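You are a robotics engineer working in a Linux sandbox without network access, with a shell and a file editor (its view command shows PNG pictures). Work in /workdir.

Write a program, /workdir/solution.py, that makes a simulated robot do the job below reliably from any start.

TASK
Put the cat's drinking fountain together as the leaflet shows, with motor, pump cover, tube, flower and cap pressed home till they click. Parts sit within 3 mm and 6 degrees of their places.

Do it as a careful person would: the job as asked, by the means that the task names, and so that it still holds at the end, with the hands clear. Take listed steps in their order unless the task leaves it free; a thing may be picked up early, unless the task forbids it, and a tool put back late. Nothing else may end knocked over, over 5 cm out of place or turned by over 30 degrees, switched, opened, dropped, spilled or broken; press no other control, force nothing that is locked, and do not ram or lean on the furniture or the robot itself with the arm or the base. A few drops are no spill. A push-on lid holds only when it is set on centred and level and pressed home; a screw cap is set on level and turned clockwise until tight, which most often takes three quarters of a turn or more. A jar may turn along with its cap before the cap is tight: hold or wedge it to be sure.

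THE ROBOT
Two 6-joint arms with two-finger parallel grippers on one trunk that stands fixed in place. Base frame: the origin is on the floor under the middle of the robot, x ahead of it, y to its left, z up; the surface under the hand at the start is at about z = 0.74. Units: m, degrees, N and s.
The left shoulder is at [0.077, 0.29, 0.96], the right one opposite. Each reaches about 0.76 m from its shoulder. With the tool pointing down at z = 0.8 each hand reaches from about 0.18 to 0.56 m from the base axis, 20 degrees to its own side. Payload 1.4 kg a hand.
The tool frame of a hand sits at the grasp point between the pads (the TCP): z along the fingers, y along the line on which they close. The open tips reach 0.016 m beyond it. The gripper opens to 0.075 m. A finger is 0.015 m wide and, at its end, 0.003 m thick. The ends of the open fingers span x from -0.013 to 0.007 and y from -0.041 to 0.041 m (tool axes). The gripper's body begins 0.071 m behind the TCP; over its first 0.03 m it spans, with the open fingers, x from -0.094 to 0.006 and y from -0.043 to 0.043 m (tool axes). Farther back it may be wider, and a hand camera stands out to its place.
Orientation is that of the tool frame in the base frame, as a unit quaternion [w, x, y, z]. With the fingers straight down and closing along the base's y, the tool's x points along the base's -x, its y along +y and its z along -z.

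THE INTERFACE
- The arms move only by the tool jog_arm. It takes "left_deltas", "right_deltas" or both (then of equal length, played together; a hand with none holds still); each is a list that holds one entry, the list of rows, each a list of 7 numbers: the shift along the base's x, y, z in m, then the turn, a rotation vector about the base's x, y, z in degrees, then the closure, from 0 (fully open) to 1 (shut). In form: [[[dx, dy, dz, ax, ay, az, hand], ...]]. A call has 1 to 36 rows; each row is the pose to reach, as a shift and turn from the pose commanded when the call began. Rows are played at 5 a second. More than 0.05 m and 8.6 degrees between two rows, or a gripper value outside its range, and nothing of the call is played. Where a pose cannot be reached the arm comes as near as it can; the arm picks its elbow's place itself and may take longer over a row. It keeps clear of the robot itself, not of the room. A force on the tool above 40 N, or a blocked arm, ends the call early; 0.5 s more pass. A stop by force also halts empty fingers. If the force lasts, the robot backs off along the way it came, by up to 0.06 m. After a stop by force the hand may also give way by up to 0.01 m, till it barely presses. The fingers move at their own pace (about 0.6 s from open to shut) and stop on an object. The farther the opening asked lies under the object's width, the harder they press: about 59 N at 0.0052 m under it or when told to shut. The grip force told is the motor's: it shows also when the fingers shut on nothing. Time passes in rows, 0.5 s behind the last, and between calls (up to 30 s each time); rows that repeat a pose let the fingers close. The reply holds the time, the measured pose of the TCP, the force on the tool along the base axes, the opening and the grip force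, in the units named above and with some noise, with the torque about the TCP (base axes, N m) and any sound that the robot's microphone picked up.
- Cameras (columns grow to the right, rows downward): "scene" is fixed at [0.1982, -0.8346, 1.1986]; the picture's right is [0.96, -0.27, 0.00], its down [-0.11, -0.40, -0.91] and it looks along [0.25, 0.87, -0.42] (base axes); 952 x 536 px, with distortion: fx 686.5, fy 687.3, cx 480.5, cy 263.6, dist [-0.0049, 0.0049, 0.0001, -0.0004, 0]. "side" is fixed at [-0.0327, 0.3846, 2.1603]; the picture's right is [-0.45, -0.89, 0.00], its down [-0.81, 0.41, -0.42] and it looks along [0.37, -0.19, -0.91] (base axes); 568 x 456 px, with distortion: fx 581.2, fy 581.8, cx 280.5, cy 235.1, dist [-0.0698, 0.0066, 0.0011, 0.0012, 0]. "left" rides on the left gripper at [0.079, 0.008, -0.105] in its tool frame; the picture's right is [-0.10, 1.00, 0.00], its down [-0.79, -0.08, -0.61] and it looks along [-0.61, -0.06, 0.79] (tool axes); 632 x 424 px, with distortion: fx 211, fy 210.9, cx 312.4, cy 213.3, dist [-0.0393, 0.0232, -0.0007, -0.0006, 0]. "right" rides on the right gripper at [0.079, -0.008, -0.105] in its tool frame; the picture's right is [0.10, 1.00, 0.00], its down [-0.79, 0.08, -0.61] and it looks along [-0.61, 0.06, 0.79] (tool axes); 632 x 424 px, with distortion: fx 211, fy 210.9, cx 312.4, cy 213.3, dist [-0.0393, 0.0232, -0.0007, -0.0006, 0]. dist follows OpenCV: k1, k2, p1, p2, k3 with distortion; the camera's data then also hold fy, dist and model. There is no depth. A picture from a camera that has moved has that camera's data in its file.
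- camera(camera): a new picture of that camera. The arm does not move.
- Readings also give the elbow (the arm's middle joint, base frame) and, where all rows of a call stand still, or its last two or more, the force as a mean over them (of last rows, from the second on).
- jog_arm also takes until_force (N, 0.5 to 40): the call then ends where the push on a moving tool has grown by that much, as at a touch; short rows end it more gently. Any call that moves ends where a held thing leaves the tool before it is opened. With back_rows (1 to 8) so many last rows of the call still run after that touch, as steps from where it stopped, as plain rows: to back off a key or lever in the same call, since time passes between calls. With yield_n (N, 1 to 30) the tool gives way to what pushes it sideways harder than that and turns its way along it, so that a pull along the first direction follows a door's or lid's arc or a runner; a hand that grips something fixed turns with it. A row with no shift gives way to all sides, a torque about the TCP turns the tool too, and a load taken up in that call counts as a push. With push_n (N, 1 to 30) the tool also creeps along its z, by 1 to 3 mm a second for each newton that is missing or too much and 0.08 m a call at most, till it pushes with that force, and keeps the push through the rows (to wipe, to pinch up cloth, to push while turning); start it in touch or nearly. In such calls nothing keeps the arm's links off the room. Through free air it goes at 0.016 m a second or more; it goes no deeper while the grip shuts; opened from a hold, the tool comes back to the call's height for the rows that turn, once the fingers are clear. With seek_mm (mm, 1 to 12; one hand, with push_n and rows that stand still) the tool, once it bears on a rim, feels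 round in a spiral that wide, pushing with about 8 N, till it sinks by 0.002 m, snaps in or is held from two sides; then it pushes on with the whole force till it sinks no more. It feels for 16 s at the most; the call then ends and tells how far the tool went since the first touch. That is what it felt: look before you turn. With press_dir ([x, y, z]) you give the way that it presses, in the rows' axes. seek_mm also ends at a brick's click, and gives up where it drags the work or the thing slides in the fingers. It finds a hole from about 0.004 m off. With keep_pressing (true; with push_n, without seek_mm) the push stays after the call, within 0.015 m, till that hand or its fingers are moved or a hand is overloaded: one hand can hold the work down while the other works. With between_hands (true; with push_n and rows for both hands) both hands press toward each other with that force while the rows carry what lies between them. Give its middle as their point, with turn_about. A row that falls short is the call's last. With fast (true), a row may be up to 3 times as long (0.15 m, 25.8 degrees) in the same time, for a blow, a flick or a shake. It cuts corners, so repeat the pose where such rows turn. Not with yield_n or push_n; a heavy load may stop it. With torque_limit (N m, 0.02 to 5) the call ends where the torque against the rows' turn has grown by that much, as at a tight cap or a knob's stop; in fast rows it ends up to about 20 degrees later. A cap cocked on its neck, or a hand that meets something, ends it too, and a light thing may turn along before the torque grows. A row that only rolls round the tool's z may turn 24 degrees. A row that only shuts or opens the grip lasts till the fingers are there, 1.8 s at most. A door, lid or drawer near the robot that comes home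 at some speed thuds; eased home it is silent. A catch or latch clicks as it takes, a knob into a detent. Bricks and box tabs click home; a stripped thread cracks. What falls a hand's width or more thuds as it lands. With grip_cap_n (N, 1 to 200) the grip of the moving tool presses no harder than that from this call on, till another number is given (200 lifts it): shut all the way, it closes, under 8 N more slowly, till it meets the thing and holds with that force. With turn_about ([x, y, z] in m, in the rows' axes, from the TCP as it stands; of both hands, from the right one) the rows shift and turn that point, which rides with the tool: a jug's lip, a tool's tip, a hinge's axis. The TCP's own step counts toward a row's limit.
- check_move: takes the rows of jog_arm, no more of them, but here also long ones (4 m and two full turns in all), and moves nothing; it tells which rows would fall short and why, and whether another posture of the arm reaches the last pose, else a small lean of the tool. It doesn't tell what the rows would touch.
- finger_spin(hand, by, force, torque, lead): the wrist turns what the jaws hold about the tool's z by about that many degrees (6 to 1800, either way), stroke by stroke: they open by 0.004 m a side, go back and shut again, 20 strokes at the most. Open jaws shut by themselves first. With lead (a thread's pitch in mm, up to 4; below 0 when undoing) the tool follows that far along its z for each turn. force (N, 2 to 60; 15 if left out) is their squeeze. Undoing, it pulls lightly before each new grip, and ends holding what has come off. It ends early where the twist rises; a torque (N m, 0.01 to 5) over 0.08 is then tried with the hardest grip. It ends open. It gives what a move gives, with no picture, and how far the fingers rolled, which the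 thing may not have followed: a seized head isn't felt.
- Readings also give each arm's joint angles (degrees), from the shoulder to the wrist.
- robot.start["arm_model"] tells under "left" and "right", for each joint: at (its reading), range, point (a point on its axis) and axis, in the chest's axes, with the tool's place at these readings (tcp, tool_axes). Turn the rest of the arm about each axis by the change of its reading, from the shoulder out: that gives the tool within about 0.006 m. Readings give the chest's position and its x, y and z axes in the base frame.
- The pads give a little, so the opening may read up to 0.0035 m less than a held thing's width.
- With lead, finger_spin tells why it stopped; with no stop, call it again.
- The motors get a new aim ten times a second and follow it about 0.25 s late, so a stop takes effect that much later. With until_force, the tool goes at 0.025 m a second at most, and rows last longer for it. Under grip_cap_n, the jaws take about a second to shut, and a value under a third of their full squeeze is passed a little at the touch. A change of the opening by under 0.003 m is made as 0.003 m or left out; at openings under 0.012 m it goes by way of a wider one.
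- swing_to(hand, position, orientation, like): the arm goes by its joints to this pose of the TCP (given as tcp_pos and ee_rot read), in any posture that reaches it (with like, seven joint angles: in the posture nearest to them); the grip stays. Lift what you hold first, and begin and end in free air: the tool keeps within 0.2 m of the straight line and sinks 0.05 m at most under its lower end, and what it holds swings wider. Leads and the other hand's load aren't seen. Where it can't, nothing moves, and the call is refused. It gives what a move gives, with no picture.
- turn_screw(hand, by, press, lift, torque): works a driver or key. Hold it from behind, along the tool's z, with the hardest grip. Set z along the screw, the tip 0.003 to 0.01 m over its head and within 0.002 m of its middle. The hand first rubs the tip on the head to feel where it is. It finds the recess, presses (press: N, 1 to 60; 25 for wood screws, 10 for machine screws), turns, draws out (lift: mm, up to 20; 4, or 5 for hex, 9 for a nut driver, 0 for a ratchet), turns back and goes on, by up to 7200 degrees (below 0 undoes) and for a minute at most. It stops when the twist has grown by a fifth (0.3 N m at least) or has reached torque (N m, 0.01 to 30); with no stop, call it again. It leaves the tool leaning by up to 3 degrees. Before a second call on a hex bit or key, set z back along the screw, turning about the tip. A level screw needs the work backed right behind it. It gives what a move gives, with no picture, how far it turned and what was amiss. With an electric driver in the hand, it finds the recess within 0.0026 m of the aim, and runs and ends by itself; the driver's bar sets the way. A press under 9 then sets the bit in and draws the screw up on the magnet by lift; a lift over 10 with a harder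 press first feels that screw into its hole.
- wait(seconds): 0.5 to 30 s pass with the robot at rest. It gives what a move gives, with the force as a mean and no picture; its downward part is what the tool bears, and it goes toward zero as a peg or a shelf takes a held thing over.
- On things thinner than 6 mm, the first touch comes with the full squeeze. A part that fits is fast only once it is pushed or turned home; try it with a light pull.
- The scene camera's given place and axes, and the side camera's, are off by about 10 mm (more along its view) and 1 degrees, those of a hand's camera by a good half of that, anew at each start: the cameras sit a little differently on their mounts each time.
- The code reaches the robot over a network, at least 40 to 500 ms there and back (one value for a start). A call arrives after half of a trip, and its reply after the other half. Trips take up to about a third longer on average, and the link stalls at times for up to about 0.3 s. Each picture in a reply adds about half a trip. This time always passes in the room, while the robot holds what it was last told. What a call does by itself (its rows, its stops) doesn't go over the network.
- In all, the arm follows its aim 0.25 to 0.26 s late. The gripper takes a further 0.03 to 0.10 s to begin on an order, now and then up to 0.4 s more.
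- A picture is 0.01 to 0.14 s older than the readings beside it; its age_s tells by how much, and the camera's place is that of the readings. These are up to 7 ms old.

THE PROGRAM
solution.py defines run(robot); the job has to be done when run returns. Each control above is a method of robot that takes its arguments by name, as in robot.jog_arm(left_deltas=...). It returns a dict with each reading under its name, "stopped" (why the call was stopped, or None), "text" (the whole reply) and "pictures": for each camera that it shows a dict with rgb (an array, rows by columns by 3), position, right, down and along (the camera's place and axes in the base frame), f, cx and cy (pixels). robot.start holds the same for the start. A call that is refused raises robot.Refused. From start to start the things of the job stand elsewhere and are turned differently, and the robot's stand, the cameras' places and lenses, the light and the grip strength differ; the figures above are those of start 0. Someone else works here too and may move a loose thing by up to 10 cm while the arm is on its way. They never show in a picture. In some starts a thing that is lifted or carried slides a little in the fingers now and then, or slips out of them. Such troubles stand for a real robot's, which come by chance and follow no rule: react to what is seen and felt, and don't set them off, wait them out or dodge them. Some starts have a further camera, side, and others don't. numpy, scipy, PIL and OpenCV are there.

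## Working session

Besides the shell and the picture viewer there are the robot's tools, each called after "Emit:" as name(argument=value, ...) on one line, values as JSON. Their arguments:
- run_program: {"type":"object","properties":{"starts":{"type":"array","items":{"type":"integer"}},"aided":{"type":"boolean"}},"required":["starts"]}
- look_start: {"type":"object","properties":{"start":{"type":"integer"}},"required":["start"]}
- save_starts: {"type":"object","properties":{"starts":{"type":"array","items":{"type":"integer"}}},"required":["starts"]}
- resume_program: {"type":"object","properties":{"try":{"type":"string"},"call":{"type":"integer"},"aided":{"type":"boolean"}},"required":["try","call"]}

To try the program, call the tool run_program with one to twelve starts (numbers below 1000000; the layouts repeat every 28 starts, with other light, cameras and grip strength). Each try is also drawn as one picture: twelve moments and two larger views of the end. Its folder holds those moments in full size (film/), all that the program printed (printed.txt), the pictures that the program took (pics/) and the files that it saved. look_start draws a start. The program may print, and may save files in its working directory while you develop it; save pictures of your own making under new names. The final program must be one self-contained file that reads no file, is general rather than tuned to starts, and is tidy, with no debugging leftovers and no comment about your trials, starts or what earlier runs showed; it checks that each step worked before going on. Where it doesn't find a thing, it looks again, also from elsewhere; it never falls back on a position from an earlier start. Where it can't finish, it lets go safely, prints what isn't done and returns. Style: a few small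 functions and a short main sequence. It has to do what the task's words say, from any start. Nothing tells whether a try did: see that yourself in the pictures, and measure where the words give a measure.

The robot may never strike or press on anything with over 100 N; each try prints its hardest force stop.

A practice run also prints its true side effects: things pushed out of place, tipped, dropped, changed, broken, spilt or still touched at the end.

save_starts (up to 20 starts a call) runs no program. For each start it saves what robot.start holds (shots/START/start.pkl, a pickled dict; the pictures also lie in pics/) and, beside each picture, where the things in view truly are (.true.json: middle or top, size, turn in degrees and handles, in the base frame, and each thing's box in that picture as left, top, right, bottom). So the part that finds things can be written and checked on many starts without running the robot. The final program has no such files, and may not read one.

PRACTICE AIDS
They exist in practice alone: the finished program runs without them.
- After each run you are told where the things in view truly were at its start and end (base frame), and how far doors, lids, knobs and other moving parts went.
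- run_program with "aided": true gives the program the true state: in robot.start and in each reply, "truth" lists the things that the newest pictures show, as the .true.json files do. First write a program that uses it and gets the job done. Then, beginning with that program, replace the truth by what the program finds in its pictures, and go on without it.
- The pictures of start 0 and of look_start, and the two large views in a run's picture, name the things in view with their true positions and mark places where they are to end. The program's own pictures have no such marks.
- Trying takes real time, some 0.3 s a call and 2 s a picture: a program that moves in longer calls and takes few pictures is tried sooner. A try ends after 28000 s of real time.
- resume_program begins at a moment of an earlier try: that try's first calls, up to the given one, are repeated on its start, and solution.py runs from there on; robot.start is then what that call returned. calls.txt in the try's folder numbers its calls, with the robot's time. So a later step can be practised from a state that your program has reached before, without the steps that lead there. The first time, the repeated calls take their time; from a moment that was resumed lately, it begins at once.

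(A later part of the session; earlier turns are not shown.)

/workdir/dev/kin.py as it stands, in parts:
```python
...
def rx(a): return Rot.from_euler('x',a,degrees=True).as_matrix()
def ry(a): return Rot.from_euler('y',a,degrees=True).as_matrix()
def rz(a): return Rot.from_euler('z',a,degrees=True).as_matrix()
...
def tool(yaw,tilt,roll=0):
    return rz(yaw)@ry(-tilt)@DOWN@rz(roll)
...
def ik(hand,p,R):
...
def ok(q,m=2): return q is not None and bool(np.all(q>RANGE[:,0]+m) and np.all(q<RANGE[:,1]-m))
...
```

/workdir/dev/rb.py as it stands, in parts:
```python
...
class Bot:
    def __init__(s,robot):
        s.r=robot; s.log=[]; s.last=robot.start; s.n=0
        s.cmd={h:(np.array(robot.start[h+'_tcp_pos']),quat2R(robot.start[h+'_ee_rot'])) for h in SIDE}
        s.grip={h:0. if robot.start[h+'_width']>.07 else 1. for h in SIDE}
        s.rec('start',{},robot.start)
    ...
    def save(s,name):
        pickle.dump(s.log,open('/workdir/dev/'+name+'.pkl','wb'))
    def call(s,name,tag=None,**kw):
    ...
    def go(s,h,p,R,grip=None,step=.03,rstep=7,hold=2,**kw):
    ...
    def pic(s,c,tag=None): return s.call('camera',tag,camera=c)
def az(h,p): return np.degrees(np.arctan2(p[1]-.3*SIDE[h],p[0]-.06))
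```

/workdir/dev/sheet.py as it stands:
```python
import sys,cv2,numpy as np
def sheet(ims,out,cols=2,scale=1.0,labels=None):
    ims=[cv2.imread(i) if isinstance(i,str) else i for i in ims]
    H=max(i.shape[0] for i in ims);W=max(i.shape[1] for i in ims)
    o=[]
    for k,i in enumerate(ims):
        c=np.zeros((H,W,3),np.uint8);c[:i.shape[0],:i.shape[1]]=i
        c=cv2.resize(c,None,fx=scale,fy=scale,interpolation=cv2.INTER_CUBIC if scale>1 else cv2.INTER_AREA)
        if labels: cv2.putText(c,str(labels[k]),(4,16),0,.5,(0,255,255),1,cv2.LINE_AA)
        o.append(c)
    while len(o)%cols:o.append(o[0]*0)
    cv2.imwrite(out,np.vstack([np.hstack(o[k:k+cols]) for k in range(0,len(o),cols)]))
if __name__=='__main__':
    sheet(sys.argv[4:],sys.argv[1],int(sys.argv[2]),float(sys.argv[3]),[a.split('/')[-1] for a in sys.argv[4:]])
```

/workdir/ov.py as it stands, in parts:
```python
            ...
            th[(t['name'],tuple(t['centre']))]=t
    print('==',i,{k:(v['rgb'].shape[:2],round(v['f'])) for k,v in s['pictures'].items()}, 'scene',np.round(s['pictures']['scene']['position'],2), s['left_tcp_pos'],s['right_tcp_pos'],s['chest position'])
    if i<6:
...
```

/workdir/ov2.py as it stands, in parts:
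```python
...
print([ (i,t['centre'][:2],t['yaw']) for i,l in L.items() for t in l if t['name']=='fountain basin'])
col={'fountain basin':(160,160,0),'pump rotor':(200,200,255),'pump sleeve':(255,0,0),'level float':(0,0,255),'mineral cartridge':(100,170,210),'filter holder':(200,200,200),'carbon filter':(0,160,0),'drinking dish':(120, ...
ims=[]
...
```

View /workdir/v/a.png

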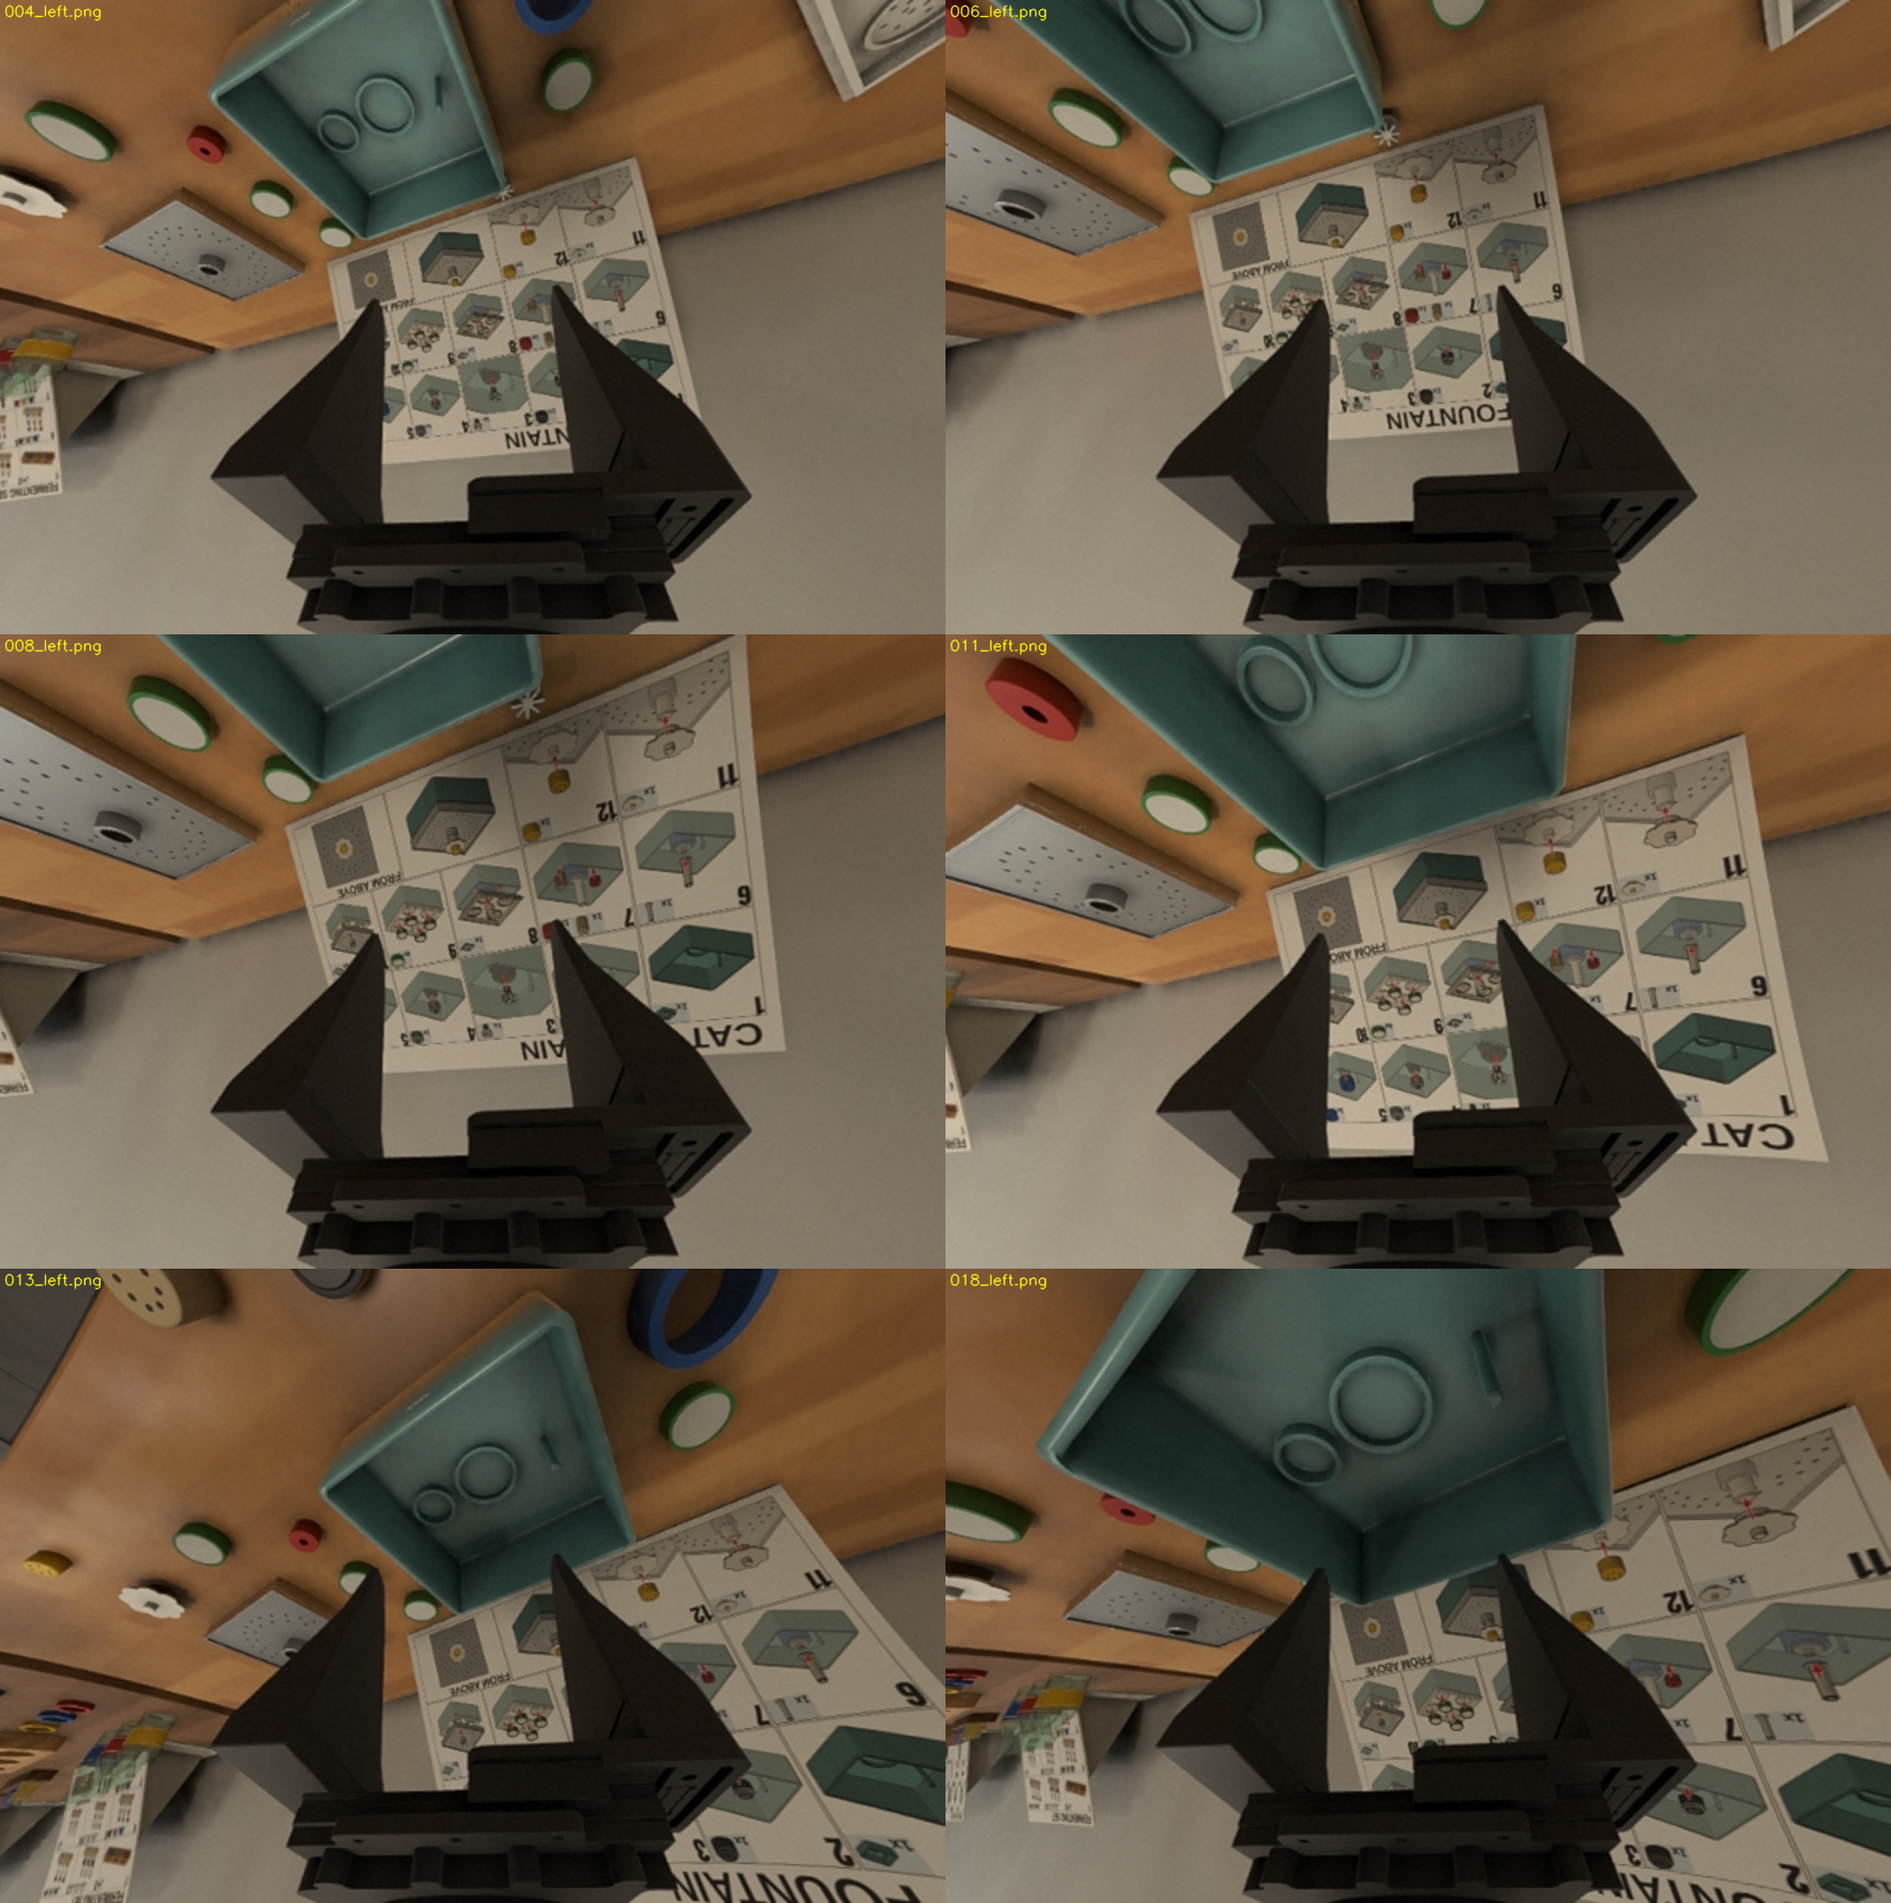

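View /workdir/v/b.png

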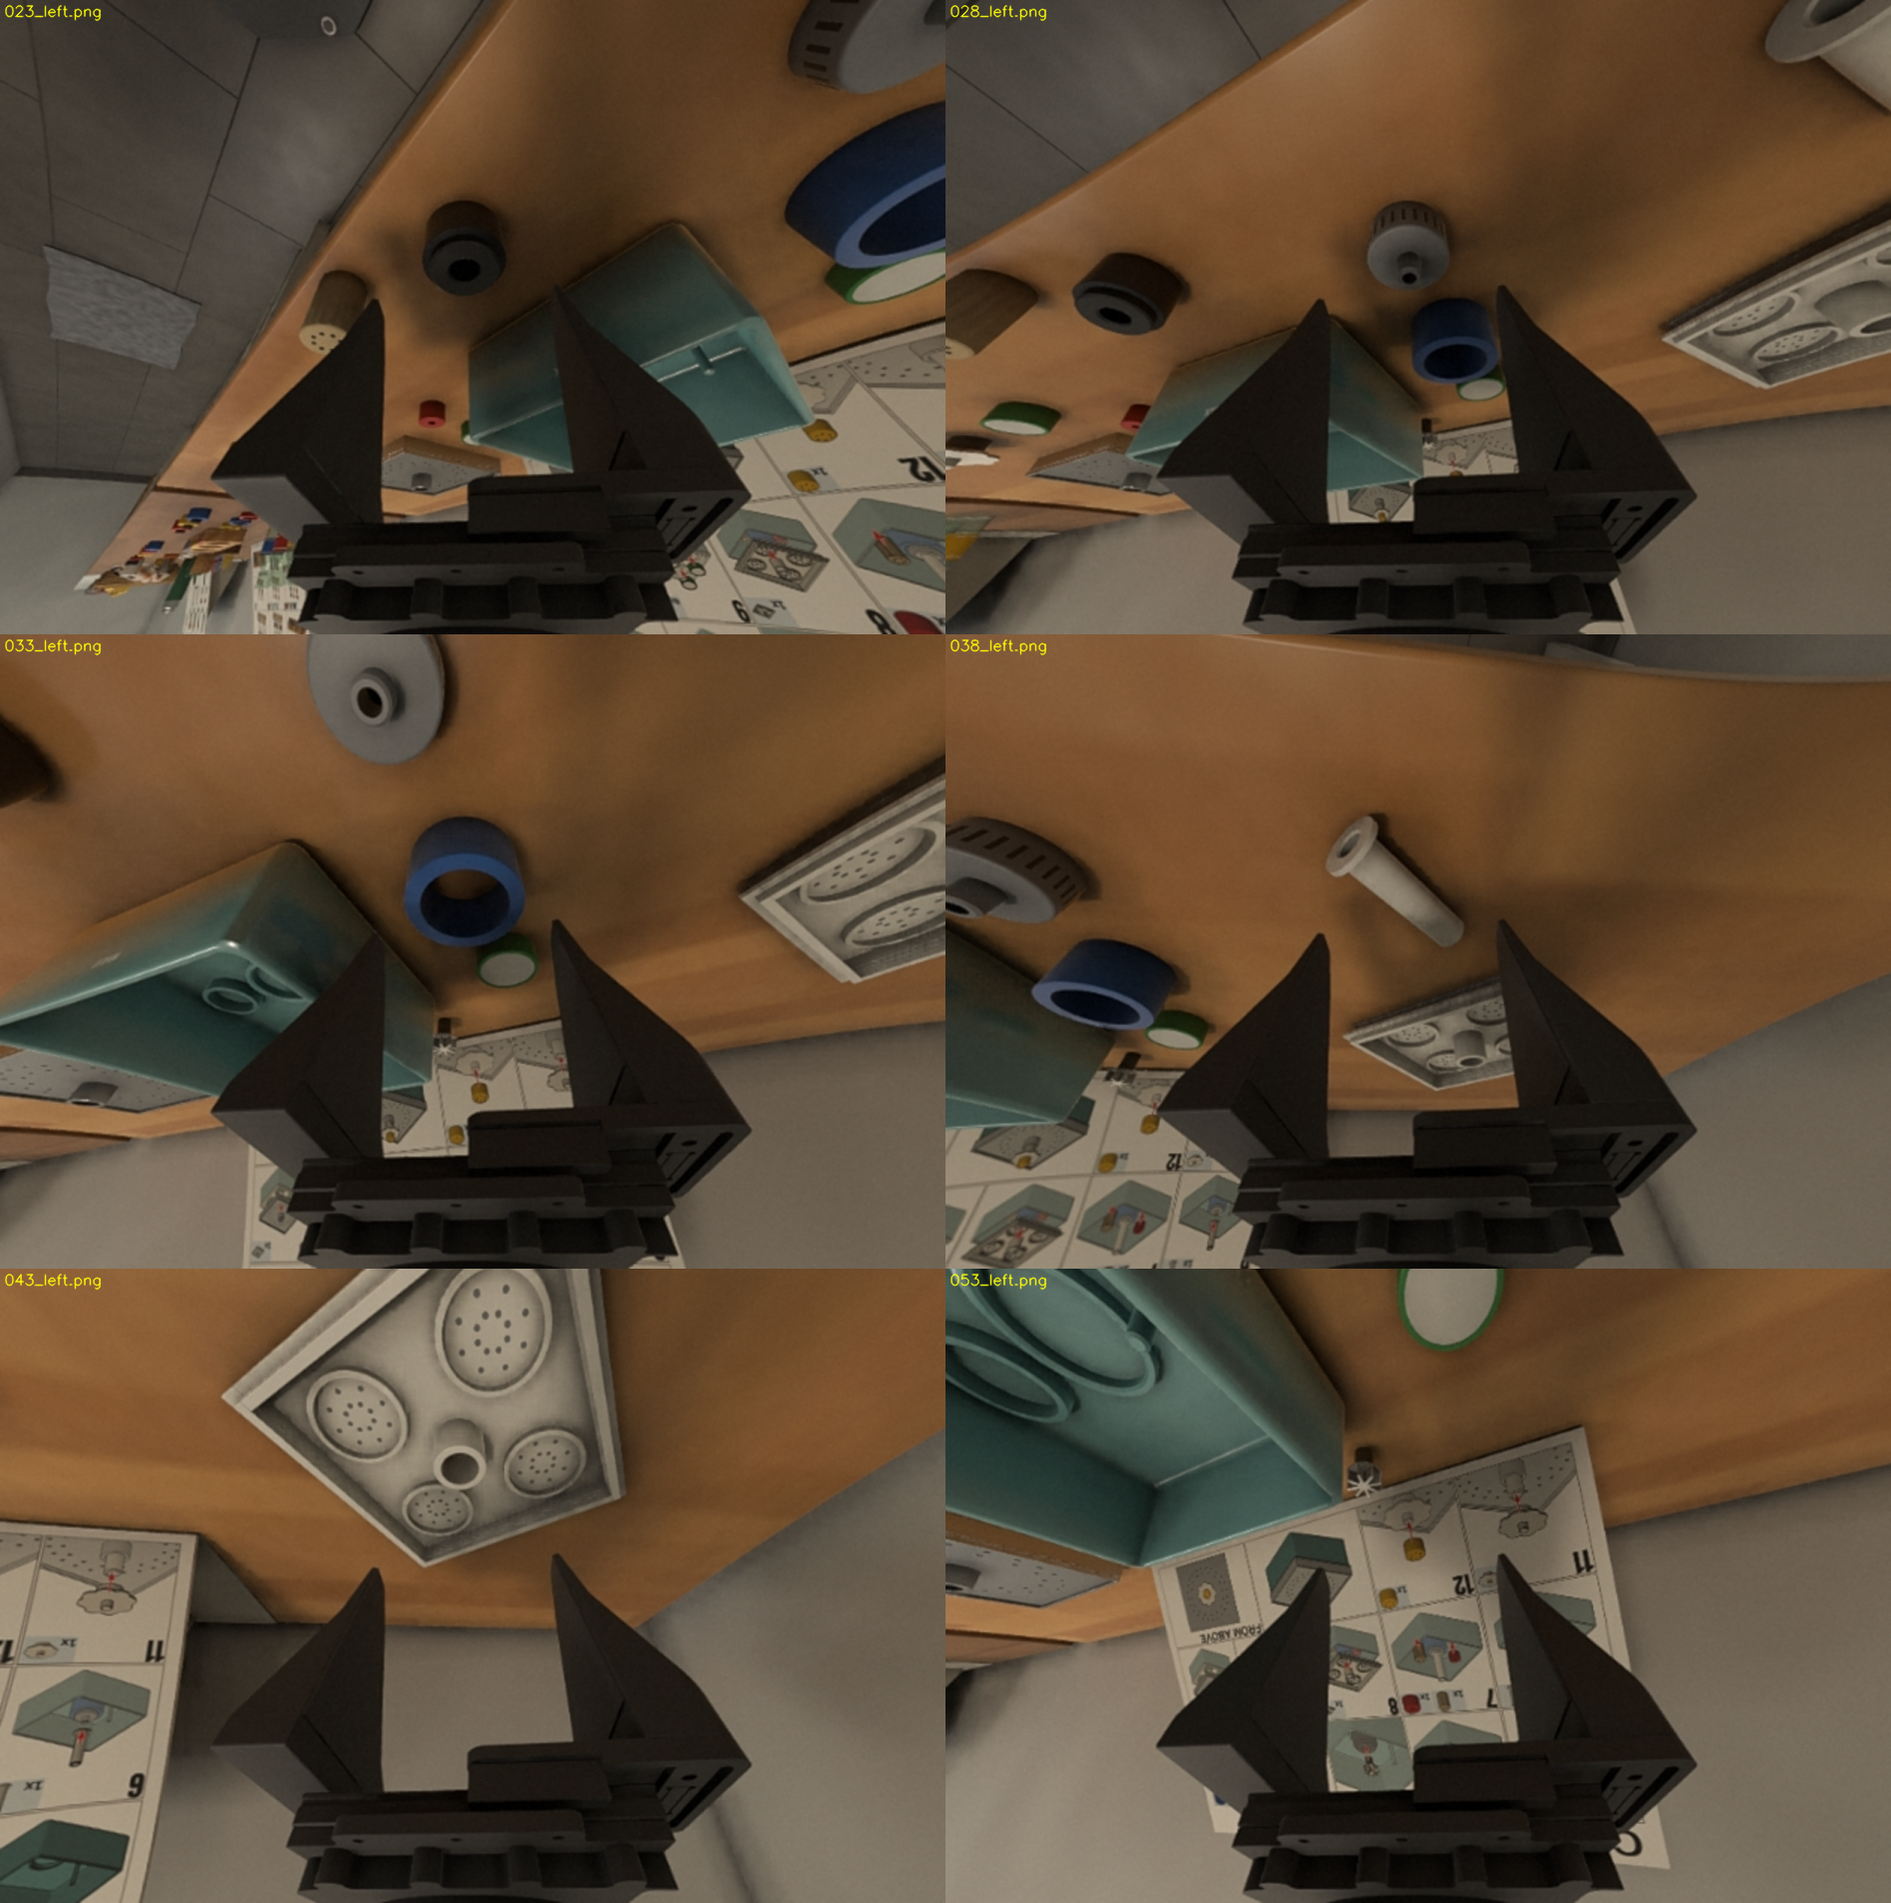

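View /workdir/v/c.png

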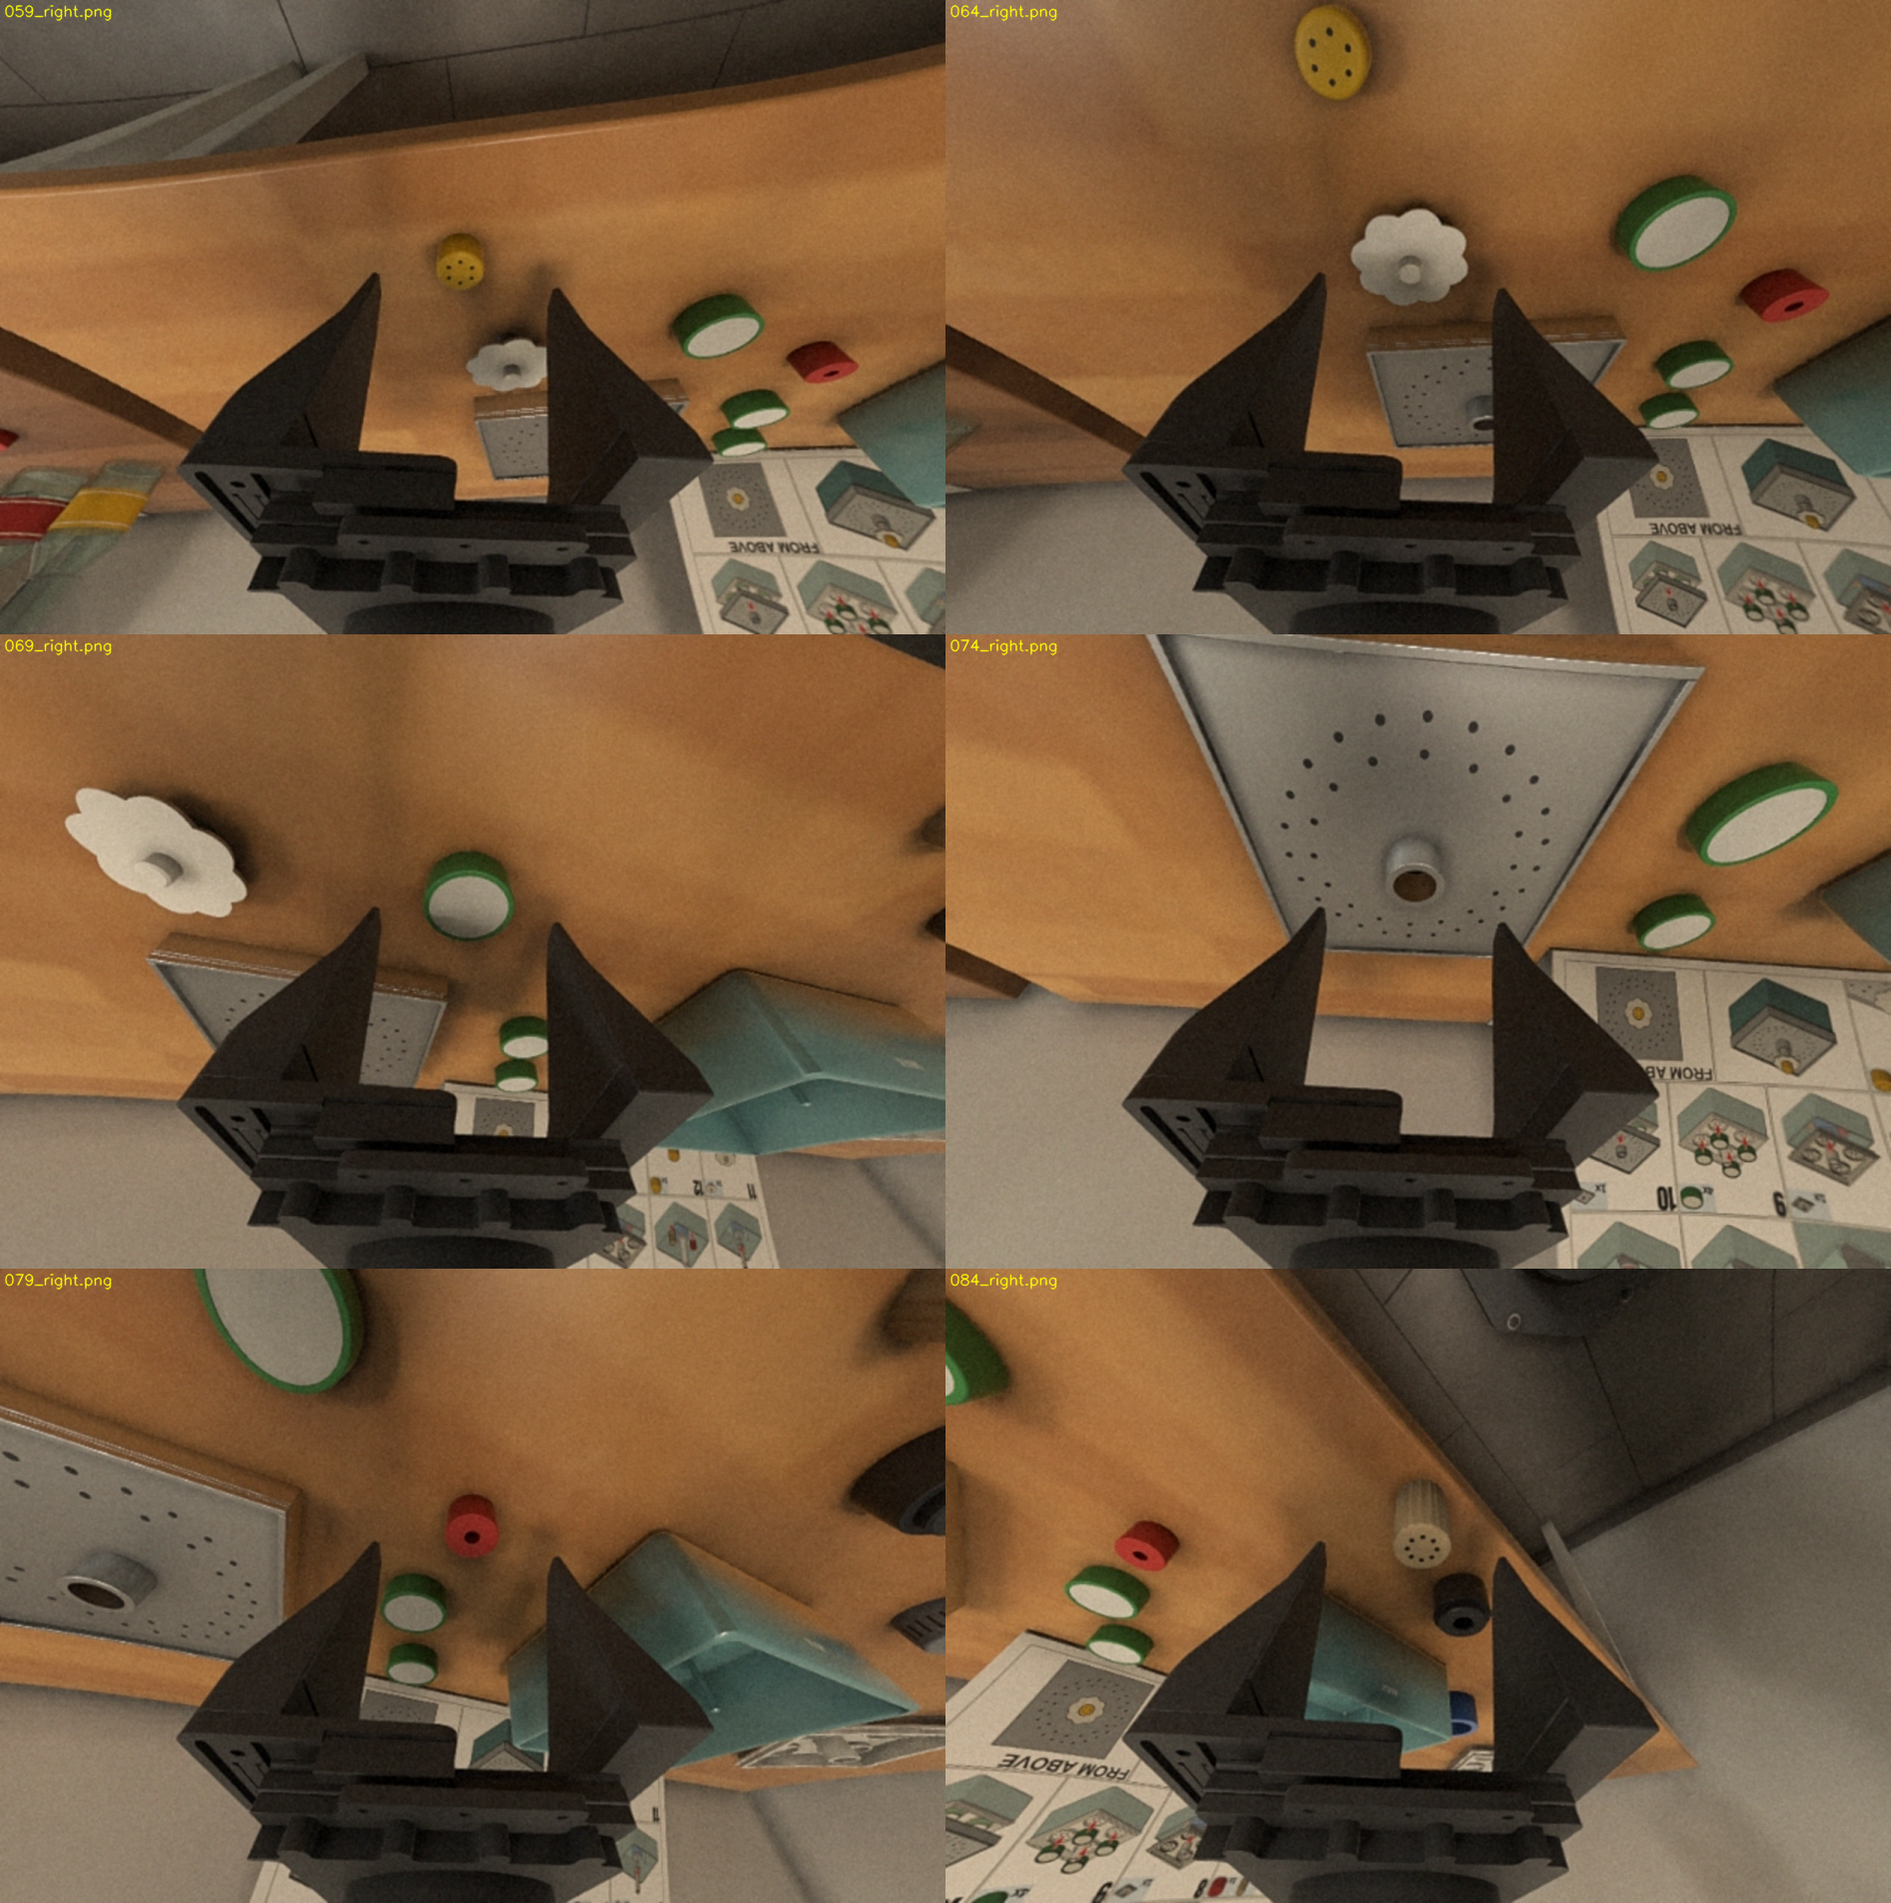

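```bash
cd /workdir; python3 -c "
import cv2,sys
sys.path.insert(0,'dev')
from sheet import sheet
P='runs/003_start0/pics/'
def c(n,x0,y0,x1,y1):
    i=cv2.imread(P+n+'.png')[y0:y1,x0:x1][::-1,::-1]
    s=600/max(i.shape[:2]); return cv2.resize(i,None,fx=s,fy=s,interpolation=cv2.INTER_CUBIC)
sheet([c('018_left',500,200,632,330),c('043_left',0,255,125,380),c('018_left',400,95,600,230),c('011_left',360,150,530,260),c('074_right',480,210,632,340),c('008_left',250,195,400,300)],'v/a.png',3)
"
```

```text
(no output)
```

View /workdir/v/a.png

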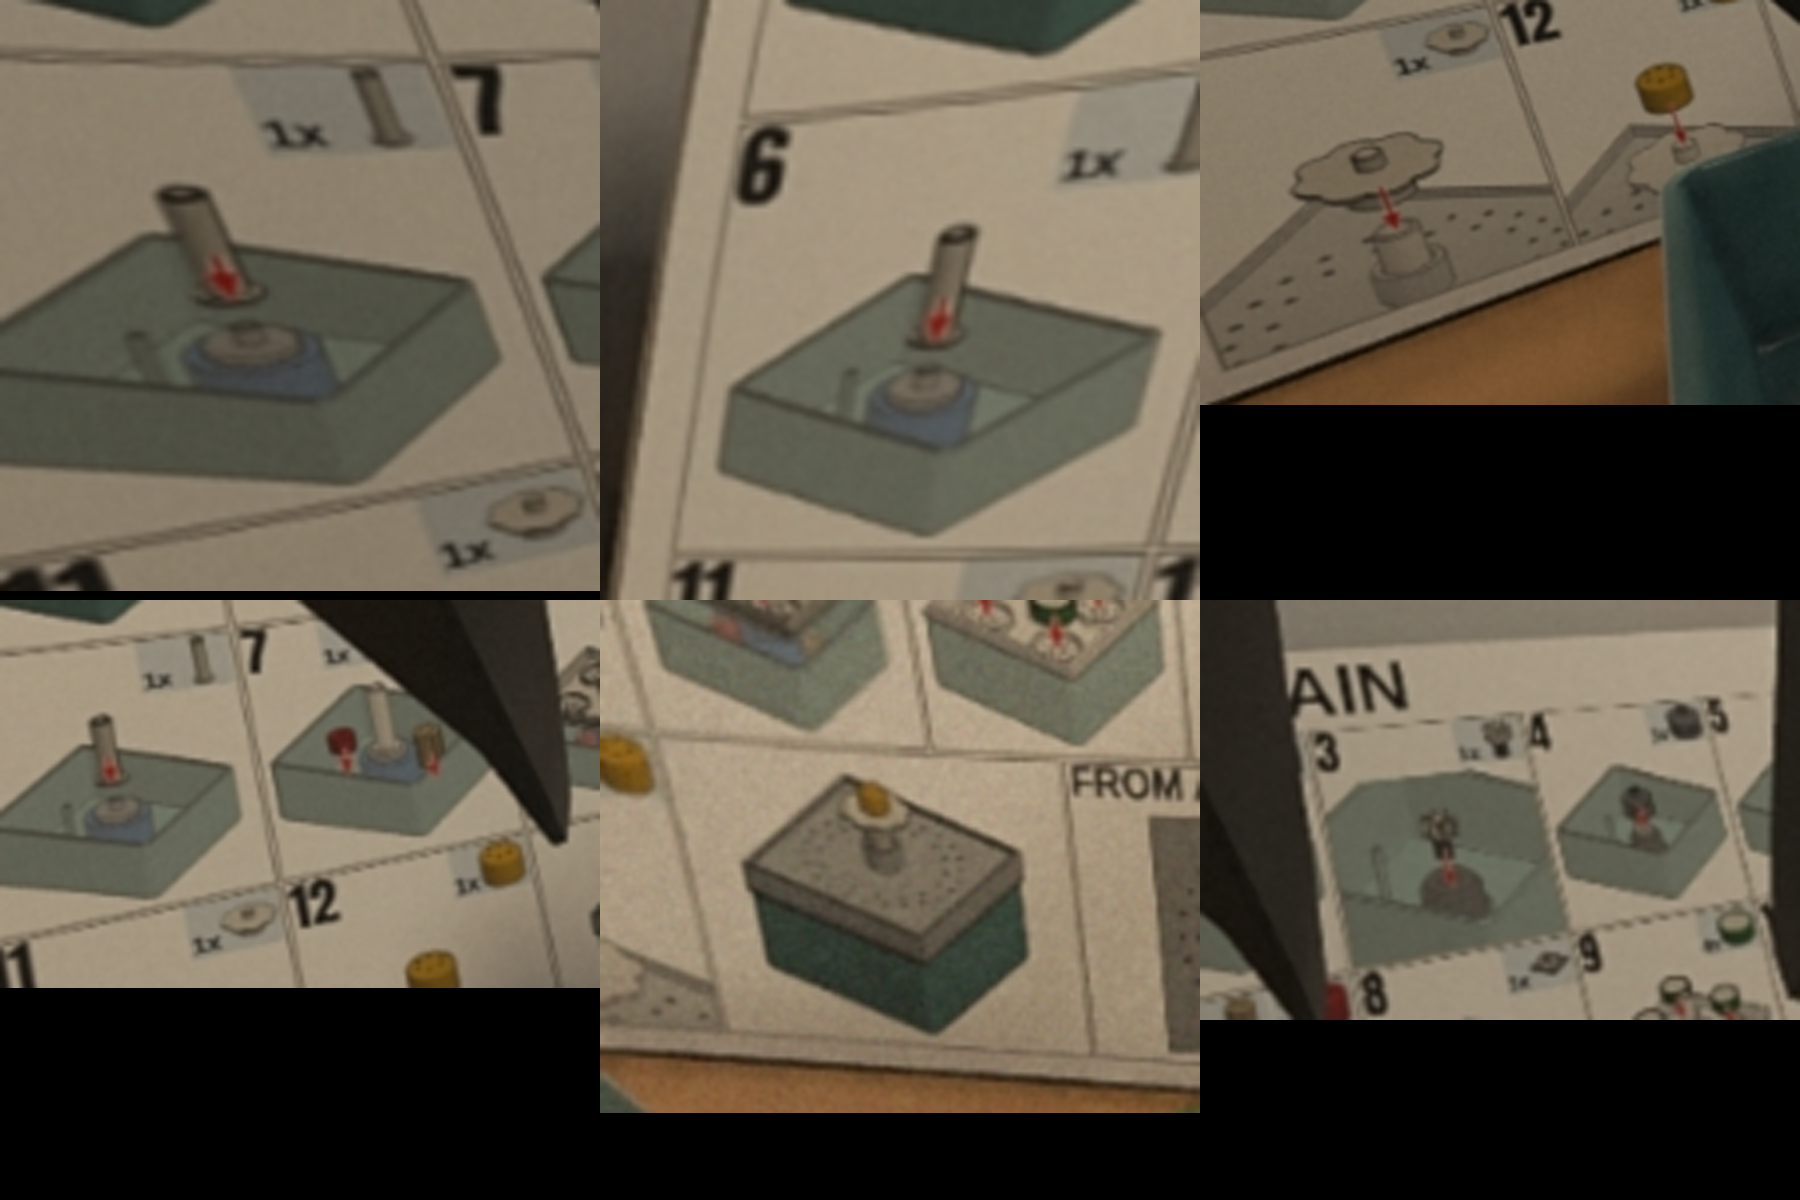

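```bash
cd /workdir; cat > solution.py <<'E'
import sys,os
sys.path.insert(0,'/workdir/dev')
from rb import *
def frame(z,x):
    z=np.array(z,float);z/=np.linalg.norm(z);x=np.array(x,float);x=x-z*(x@z);x/=np.linalg.norm(x)
    return np.stack([x,np.cross(z,x),z],1)
def run(robot):
    b=Bot(robot)
    T={}
    for t in robot.start['truth']: T.setdefault(t['name'],[]).append(t)
    print(type(robot.start['truth']),robot.start['truth'][0])
    cam=robot.start['pictures']['scene']
    C=np.array(cam['position']);A=np.array(cam['along']);D=np.array(cam['down']);RT=np.array(cam['right'])
    def tilt_for(h,p):
        for t in range(10,50,5):
            if ok(ik(h,[p[0],p[1],.86],tool(az(h,p),t))): return t
    def pick(h,xy,z,w,roll=0,t=None):
        t=t or tilt_for(h,xy); R=rz(roll)@tool(az(h,xy),t)
        g=1-min(.075,w+.024)/.075
        b.go(h,[*xy,.87],R,g); 
        b.go(h,[*xy,z+.03],R); b.pic(h)
        b.go(h,[*xy,z],R,step=.01); b.pic(h)
        o=b.go(h,[*xy,z],R,1,hold=4,grip_cap_n=25)
        print('pick',xy,t,'w',o[h+'_width'],o[h+'_grip_force'],o[h+'_tcp_pos'],o[h+'_ft_force'],o['stopped'])
        o=b.go(h,[*xy,.87],R); b.pic(h)
        print('   lifted',o[h+'_width'],o[h+'_tcp_pos'],o[h+'_mean force'],o['stopped'])
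        return t
    def put(h,xy,z,t,w,roll=0):
        R=rz(roll)@tool(az(h,xy),t)
        b.go(h,[*xy,.87],R);b.go(h,[*xy,z+.012],R)
        o=b.go(h,[*xy,z-.001],R,step=.005)
        b.go(h,[*xy,z-.001],R,1-min(.075,w+.024)/.075,hold=3)
        b.go(h,[*xy,.87],R)
    def show(t,dist=.17):
        h='right'; P=C+dist*A
        b.go(h,[.36,-.55,1.0],tool(-40,30))
        for a in (95,50,5):
            ax=-A*np.cos(np.radians(a))+D*np.sin(np.radians(a))
            best=None
            for yaw in range(-180,180,5):
                R=frame(ax,-A*np.sin(np.radians(a))-D*np.cos(np.radians(a)))@rz(yaw)@ry(-t)
                q=ik(h,P,R)
                if ok(q,4) and (best is None or abs(yaw)<abs(best[0])): best=(yaw,R)
            if best is None: print('no',a); continue
            b.go(h,P,best[1]); b.pic('scene')
        b.go(h,[.36,-.55,1.0],tool(-40,30))
    try:
        b.go('left',[.3,.45,.98],tool(20,0))
        spots=[(.36,-.6),(.43,-.58),(.50,-.55),(.35,-.52),(.43,-.50),(.51,-.47),(.35,-.44),(.43,-.42),(.36,-.36)]
        for n,z,w in [('bubbler cap',.762,.022),('flower spout',.764,.054),('carbon filter',.762,.042),('level float',.762,.026),('mineral cartridge',.778,.028),('pump motor',.766,.04)]:
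            xy=T[n][0]['centre'][:2]; print(n)
            t=pick('right',xy,z,w); show(t); put('right',spots.pop(0),z,t,w)
        S=(.365,0.0)
        for n,z,w in [('pump cover',.765,.04),('pump sleeve',.768,.056)]:
            xy=T[n][0]['centre'][:2]; print(n)
            t=pick('left',xy,z,w); put('left',S,z,t,w); b.go('left',[.3,.35,.95],tool(0,0))
            t=pick('right',S,z,w); show(t); put('right',spots.pop(0),z,t,w)
        xy=T['drinking dish'][0]['centre'][:2]
        t=pick('right',xy,.777,.03); show(t,.27); put('right',xy,.777,t,.03)
        b.go('right',[.3,-.45,.98],tool(-20,0))
        xy=T['filter holder'][0]['centre'][:2]
        t=pick('left',xy,.768,.03)
        b.go('left',[.42,.2,1.0],tool(-20,20))
        b.go('right',[.36,-.12,.95],tool(75,30))
        for a in (0,45,80):
            R=rx(-a)@tool(-10,t); print(ik('left',[.42,.08,1.0],R))
            b.go('left',[.42,.08,1.0],R); b.pic('right'); b.pic('scene')
        b.go('left',[.42,.2,1.0],tool(-20,20))
        put('left',xy,.768,t,.03)
    finally:
        b.save('e2')
E
```

```text
(no output)
```

Emit:
run_program(starts=[0], aided=true)

```text
start 0: the program ran to its end; ended at 430 s after 210 calls; force stops 0; side effects: none; picture: runs/004_start0/film.png
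truly, at the start (base frame, m): fountain basin middle [0.52, 0.05, 0.775], turned -90.0 degrees; pump rotor middle [0.636, 0.119, 0.754], turned 79.0 degrees; pump sleeve middle [0.489, 0.197, 0.756], turned -97.0 degrees; level float middle [0.482, -0.12, 0.749], turned -40.0 degrees; mineral cartridge middle [0.341, -0.027, 0.761], turned 1.0 degrees; filter holder middle [0.574, 0.446, 0.753], turned -144.0 degrees; carbon filter middle [0.435, -0.208, 0.748], turned 116.0 degrees; carbon filter middle [0.553, -0.124, 0.748], turned -37.0 degrees; carbon filter middle [0.626, -0.1, 0.748], turned -101.0 degrees; carbon filter middle [0.564, 0.198, 0.748], turned -6.0 degrees; drinking dish middle [0.588, -0.277, 0.757], turned -87.0 degrees; pump motor middle [0.37, 0.048, 0.755], turned -117.0 degrees; pump cover middle [0.408, 0.2, 0.757], turned 132.0 degrees; riser tube middle [0.406, 0.377, 0.752], turned 44.0 degrees; flower spout middle [0.447, -0.331, 0.753], turned -103.0 degrees; bubbler cap middle [0.37, -0.353, 0.748], turned -128.0 degrees
truly, at the end (base frame, m): fountain basin middle [0.52, 0.05, 0.775], turned -90.0 degrees; pump rotor middle [0.636, 0.119, 0.754], turned 79.0 degrees; pump sleeve middle [0.435, -0.419, 0.756], turned 173.0 degrees; level float middle [0.354, -0.514, 0.749], turned -101.0 degrees; mineral cartridge middle [0.435, -0.497, 0.761], turned -71.0 degrees; filter holder middle [0.572, 0.447, 0.753], turned -145.0 degrees; carbon filter middle [0.501, -0.547, 0.748], turned 72.0 degrees; carbon filter middle [0.553, -0.124, 0.748], turned -37.0 degrees; carbon filter middle [0.626, -0.1, 0.748], turned -101.0 degrees; carbon filter middle [0.564, 0.198, 0.748], turned -6.0 degrees; drinking dish middle [0.587,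 -0.277, 0.757], turned -87.0 degrees; pump motor middle [0.514, -0.469, 0.755], turned 172.0 degrees; pump cover middle [0.355, -0.437, 0.757], turned 33.0 degrees; riser tube middle [0.406, 0.377, 0.752], turned 44.0 degrees; flower spout middle [0.432, -0.575, 0.753], turned -136.0 degrees; bubbler cap middle [0.364, -0.592, 0.748], turned -163.0 degrees
<class 'list'> {'name': 'fountain basin', 'centre': [0.52, 0.05, 0.775], 'size': [0.16, 0.16, 0.07], 'yaw': -90.0, 'tilt': 0, 'foot_top_z': [0.74, 0.81]}
bubbler cap
pick [0.37, -0.353] 10 w 0.0212 22.4 [0.3694, -0.3526, 0.7622] [0.0, -0.7, 0.0] None
   lifted 0.0212 [0.3695, -0.3524, 0.8698] [0.43, -0.03, -1.11] None
no 95
no 5
flower spout
pick [0.447, -0.331] 10 w 0.0526 22.9 [0.4469, -0.3312, 0.7643] [0.4, 0.0, -0.6] None
   lifted 0.0526 [0.4462, -0.3313, 0.8692] [0.47, -0.08, -0.92] None
no 95
no 5
carbon filter
pick [0.435, -0.208] 10 w 0.0404 22.1 [0.4343, -0.2076, 0.7629] [1.9, 0.2, 2.3] None
   lifted 0.0404 [0.4346, -0.2082, 0.8686] [0.31, -0.11, -0.92] None
no 95
no 5
level float
pick [0.482, -0.12] 10 w 0.0251 23.1 [0.4818, -0.1196, 0.7625] [2.0, 1.2, 1.8] None
   lifted 0.0251 [0.4813, -0.1203, 0.8688] [1.01, 0.09, -0.75] None
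no 95
no 5
mineral cartridge
pick [0.341, -0.027] 10 w 0.0269 21.0 [0.3408, -0.0267, 0.7784] [0.3, 0.2, -0.3] None
   lifted 0.0269 [0.3403, -0.0268, 0.8688] [0.4, 0.18, -0.84] None
no 95
no 5
pump motor
pick [0.37, 0.048] 10 w 0.0386 22.0 [0.3702, 0.0482, 0.7662] [0.0, -1.8, -0.4] None
   lifted 0.0386 [0.3701, 0.048, 0.8688] [0.1, 0.64, -1.08] None
no 95
no 5
pump cover
pick [0.408, 0.2] 10 w 0.0391 22.1 [0.4072, 0.2003, 0.7647] [-0.3, 0.3, 0.6] None
   lifted 0.0391 [0.4075, 0.1996, 0.8689] [0.24, 0.02, -0.63] None
pick (0.365, 0.0) 10 w 0.0393 21.7 [0.3648, -0.0004, 0.7653] [0.0, -0.2, 0.7] None
   lifted 0.0393 [0.3649, 0.0009, 0.8683] [1.24, 1.17, -0.34] None
no 95
no 5
pump sleeve
pick [0.489, 0.197] 10 w 0.0546 22.4 [0.4893, 0.1968, 0.7686] [0.7, -0.5, 0.1] None
   lifted 0.0546 [0.488, 0.1974, 0.8687] [0.91, -0.19, -0.83] None
pick (0.365, 0.0) 10 w 0.0543 22.7 [0.3647, 0.0, 0.7682] [-0.2, -0.9, -0.3] None
   lifted 0.0543 [0.3652, -0.0003, 0.8686] [-0.01, -0.16, -0.59] None
no 95
no 5
pick [0.588, -0.277] 15 w 0.0278 23.1 [0.5879, -0.2774, 0.7771] [3.8, 0.1, 0.6] None
   lifted 0.0276 [0.5872, -0.2768, 0.8678] [-3.03, -0.16, -2.26] None
no 5
pick [0.574, 0.446] 15 w 0.0272 21.5 [0.5746, 0.446, 0.7678] [2.6, 0.2, 0.7] None
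   lifted 0.0272 [0.5734, 0.4459, 0.8698] [-1.39, -0.31, -0.24] None
[31.45643405 31.58487205 58.67223648 75.74012792 95.43257787 20.78877165]
[15.29360521 13.50344822 97.91574223 34.87594766 51.51943707 23.57077697]
[  8.00871219  17.09199112 126.05986935 -35.41471177  23.90903911
  61.47589683]
```

```bash
cd /workdir; python3 - <<'E'
import cv2,sys,glob
sys.path.insert(0,'dev')
from sheet import sheet
f=sorted(glob.glob('runs/004_start0/pics/*scene.png'))[1:]
print(f)
sheet([cv2.imread(a)[30:510,200:800] for a in f[:12]],'v/a.png',4,.8,[a[-14:] for a in f])
f=sorted(glob.glob('runs/004_start0/pics/*right.png'))[-3:]+sorted(glob.glob('runs/004_start0/pics/*left.png'))[-3:]
sheet(f,'v/b.png',3,1,[a[-14:] for a in f])
E
```

```text
['runs/004_start0/pics/015_scene.png', 'runs/004_start0/pics/037_scene.png', 'runs/004_start0/pics/059_scene.png', 'runs/004_start0/pics/081_scene.png', 'runs/004_start0/pics/102_scene.png', 'runs/004_start0/pics/122_scene.png', 'runs/004_start0/pics/157_scene.png', 'runs/004_start0/pics/191_scene.png', 'runs/004_start0/pics/209_scene.png', 'runs/004_start0/pics/211_scene.png', 'runs/004_start0/pics/232_scene.png', 'runs/004_start0/pics/235_scene.png', 'runs/004_start0/pics/238_scene.png']
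```

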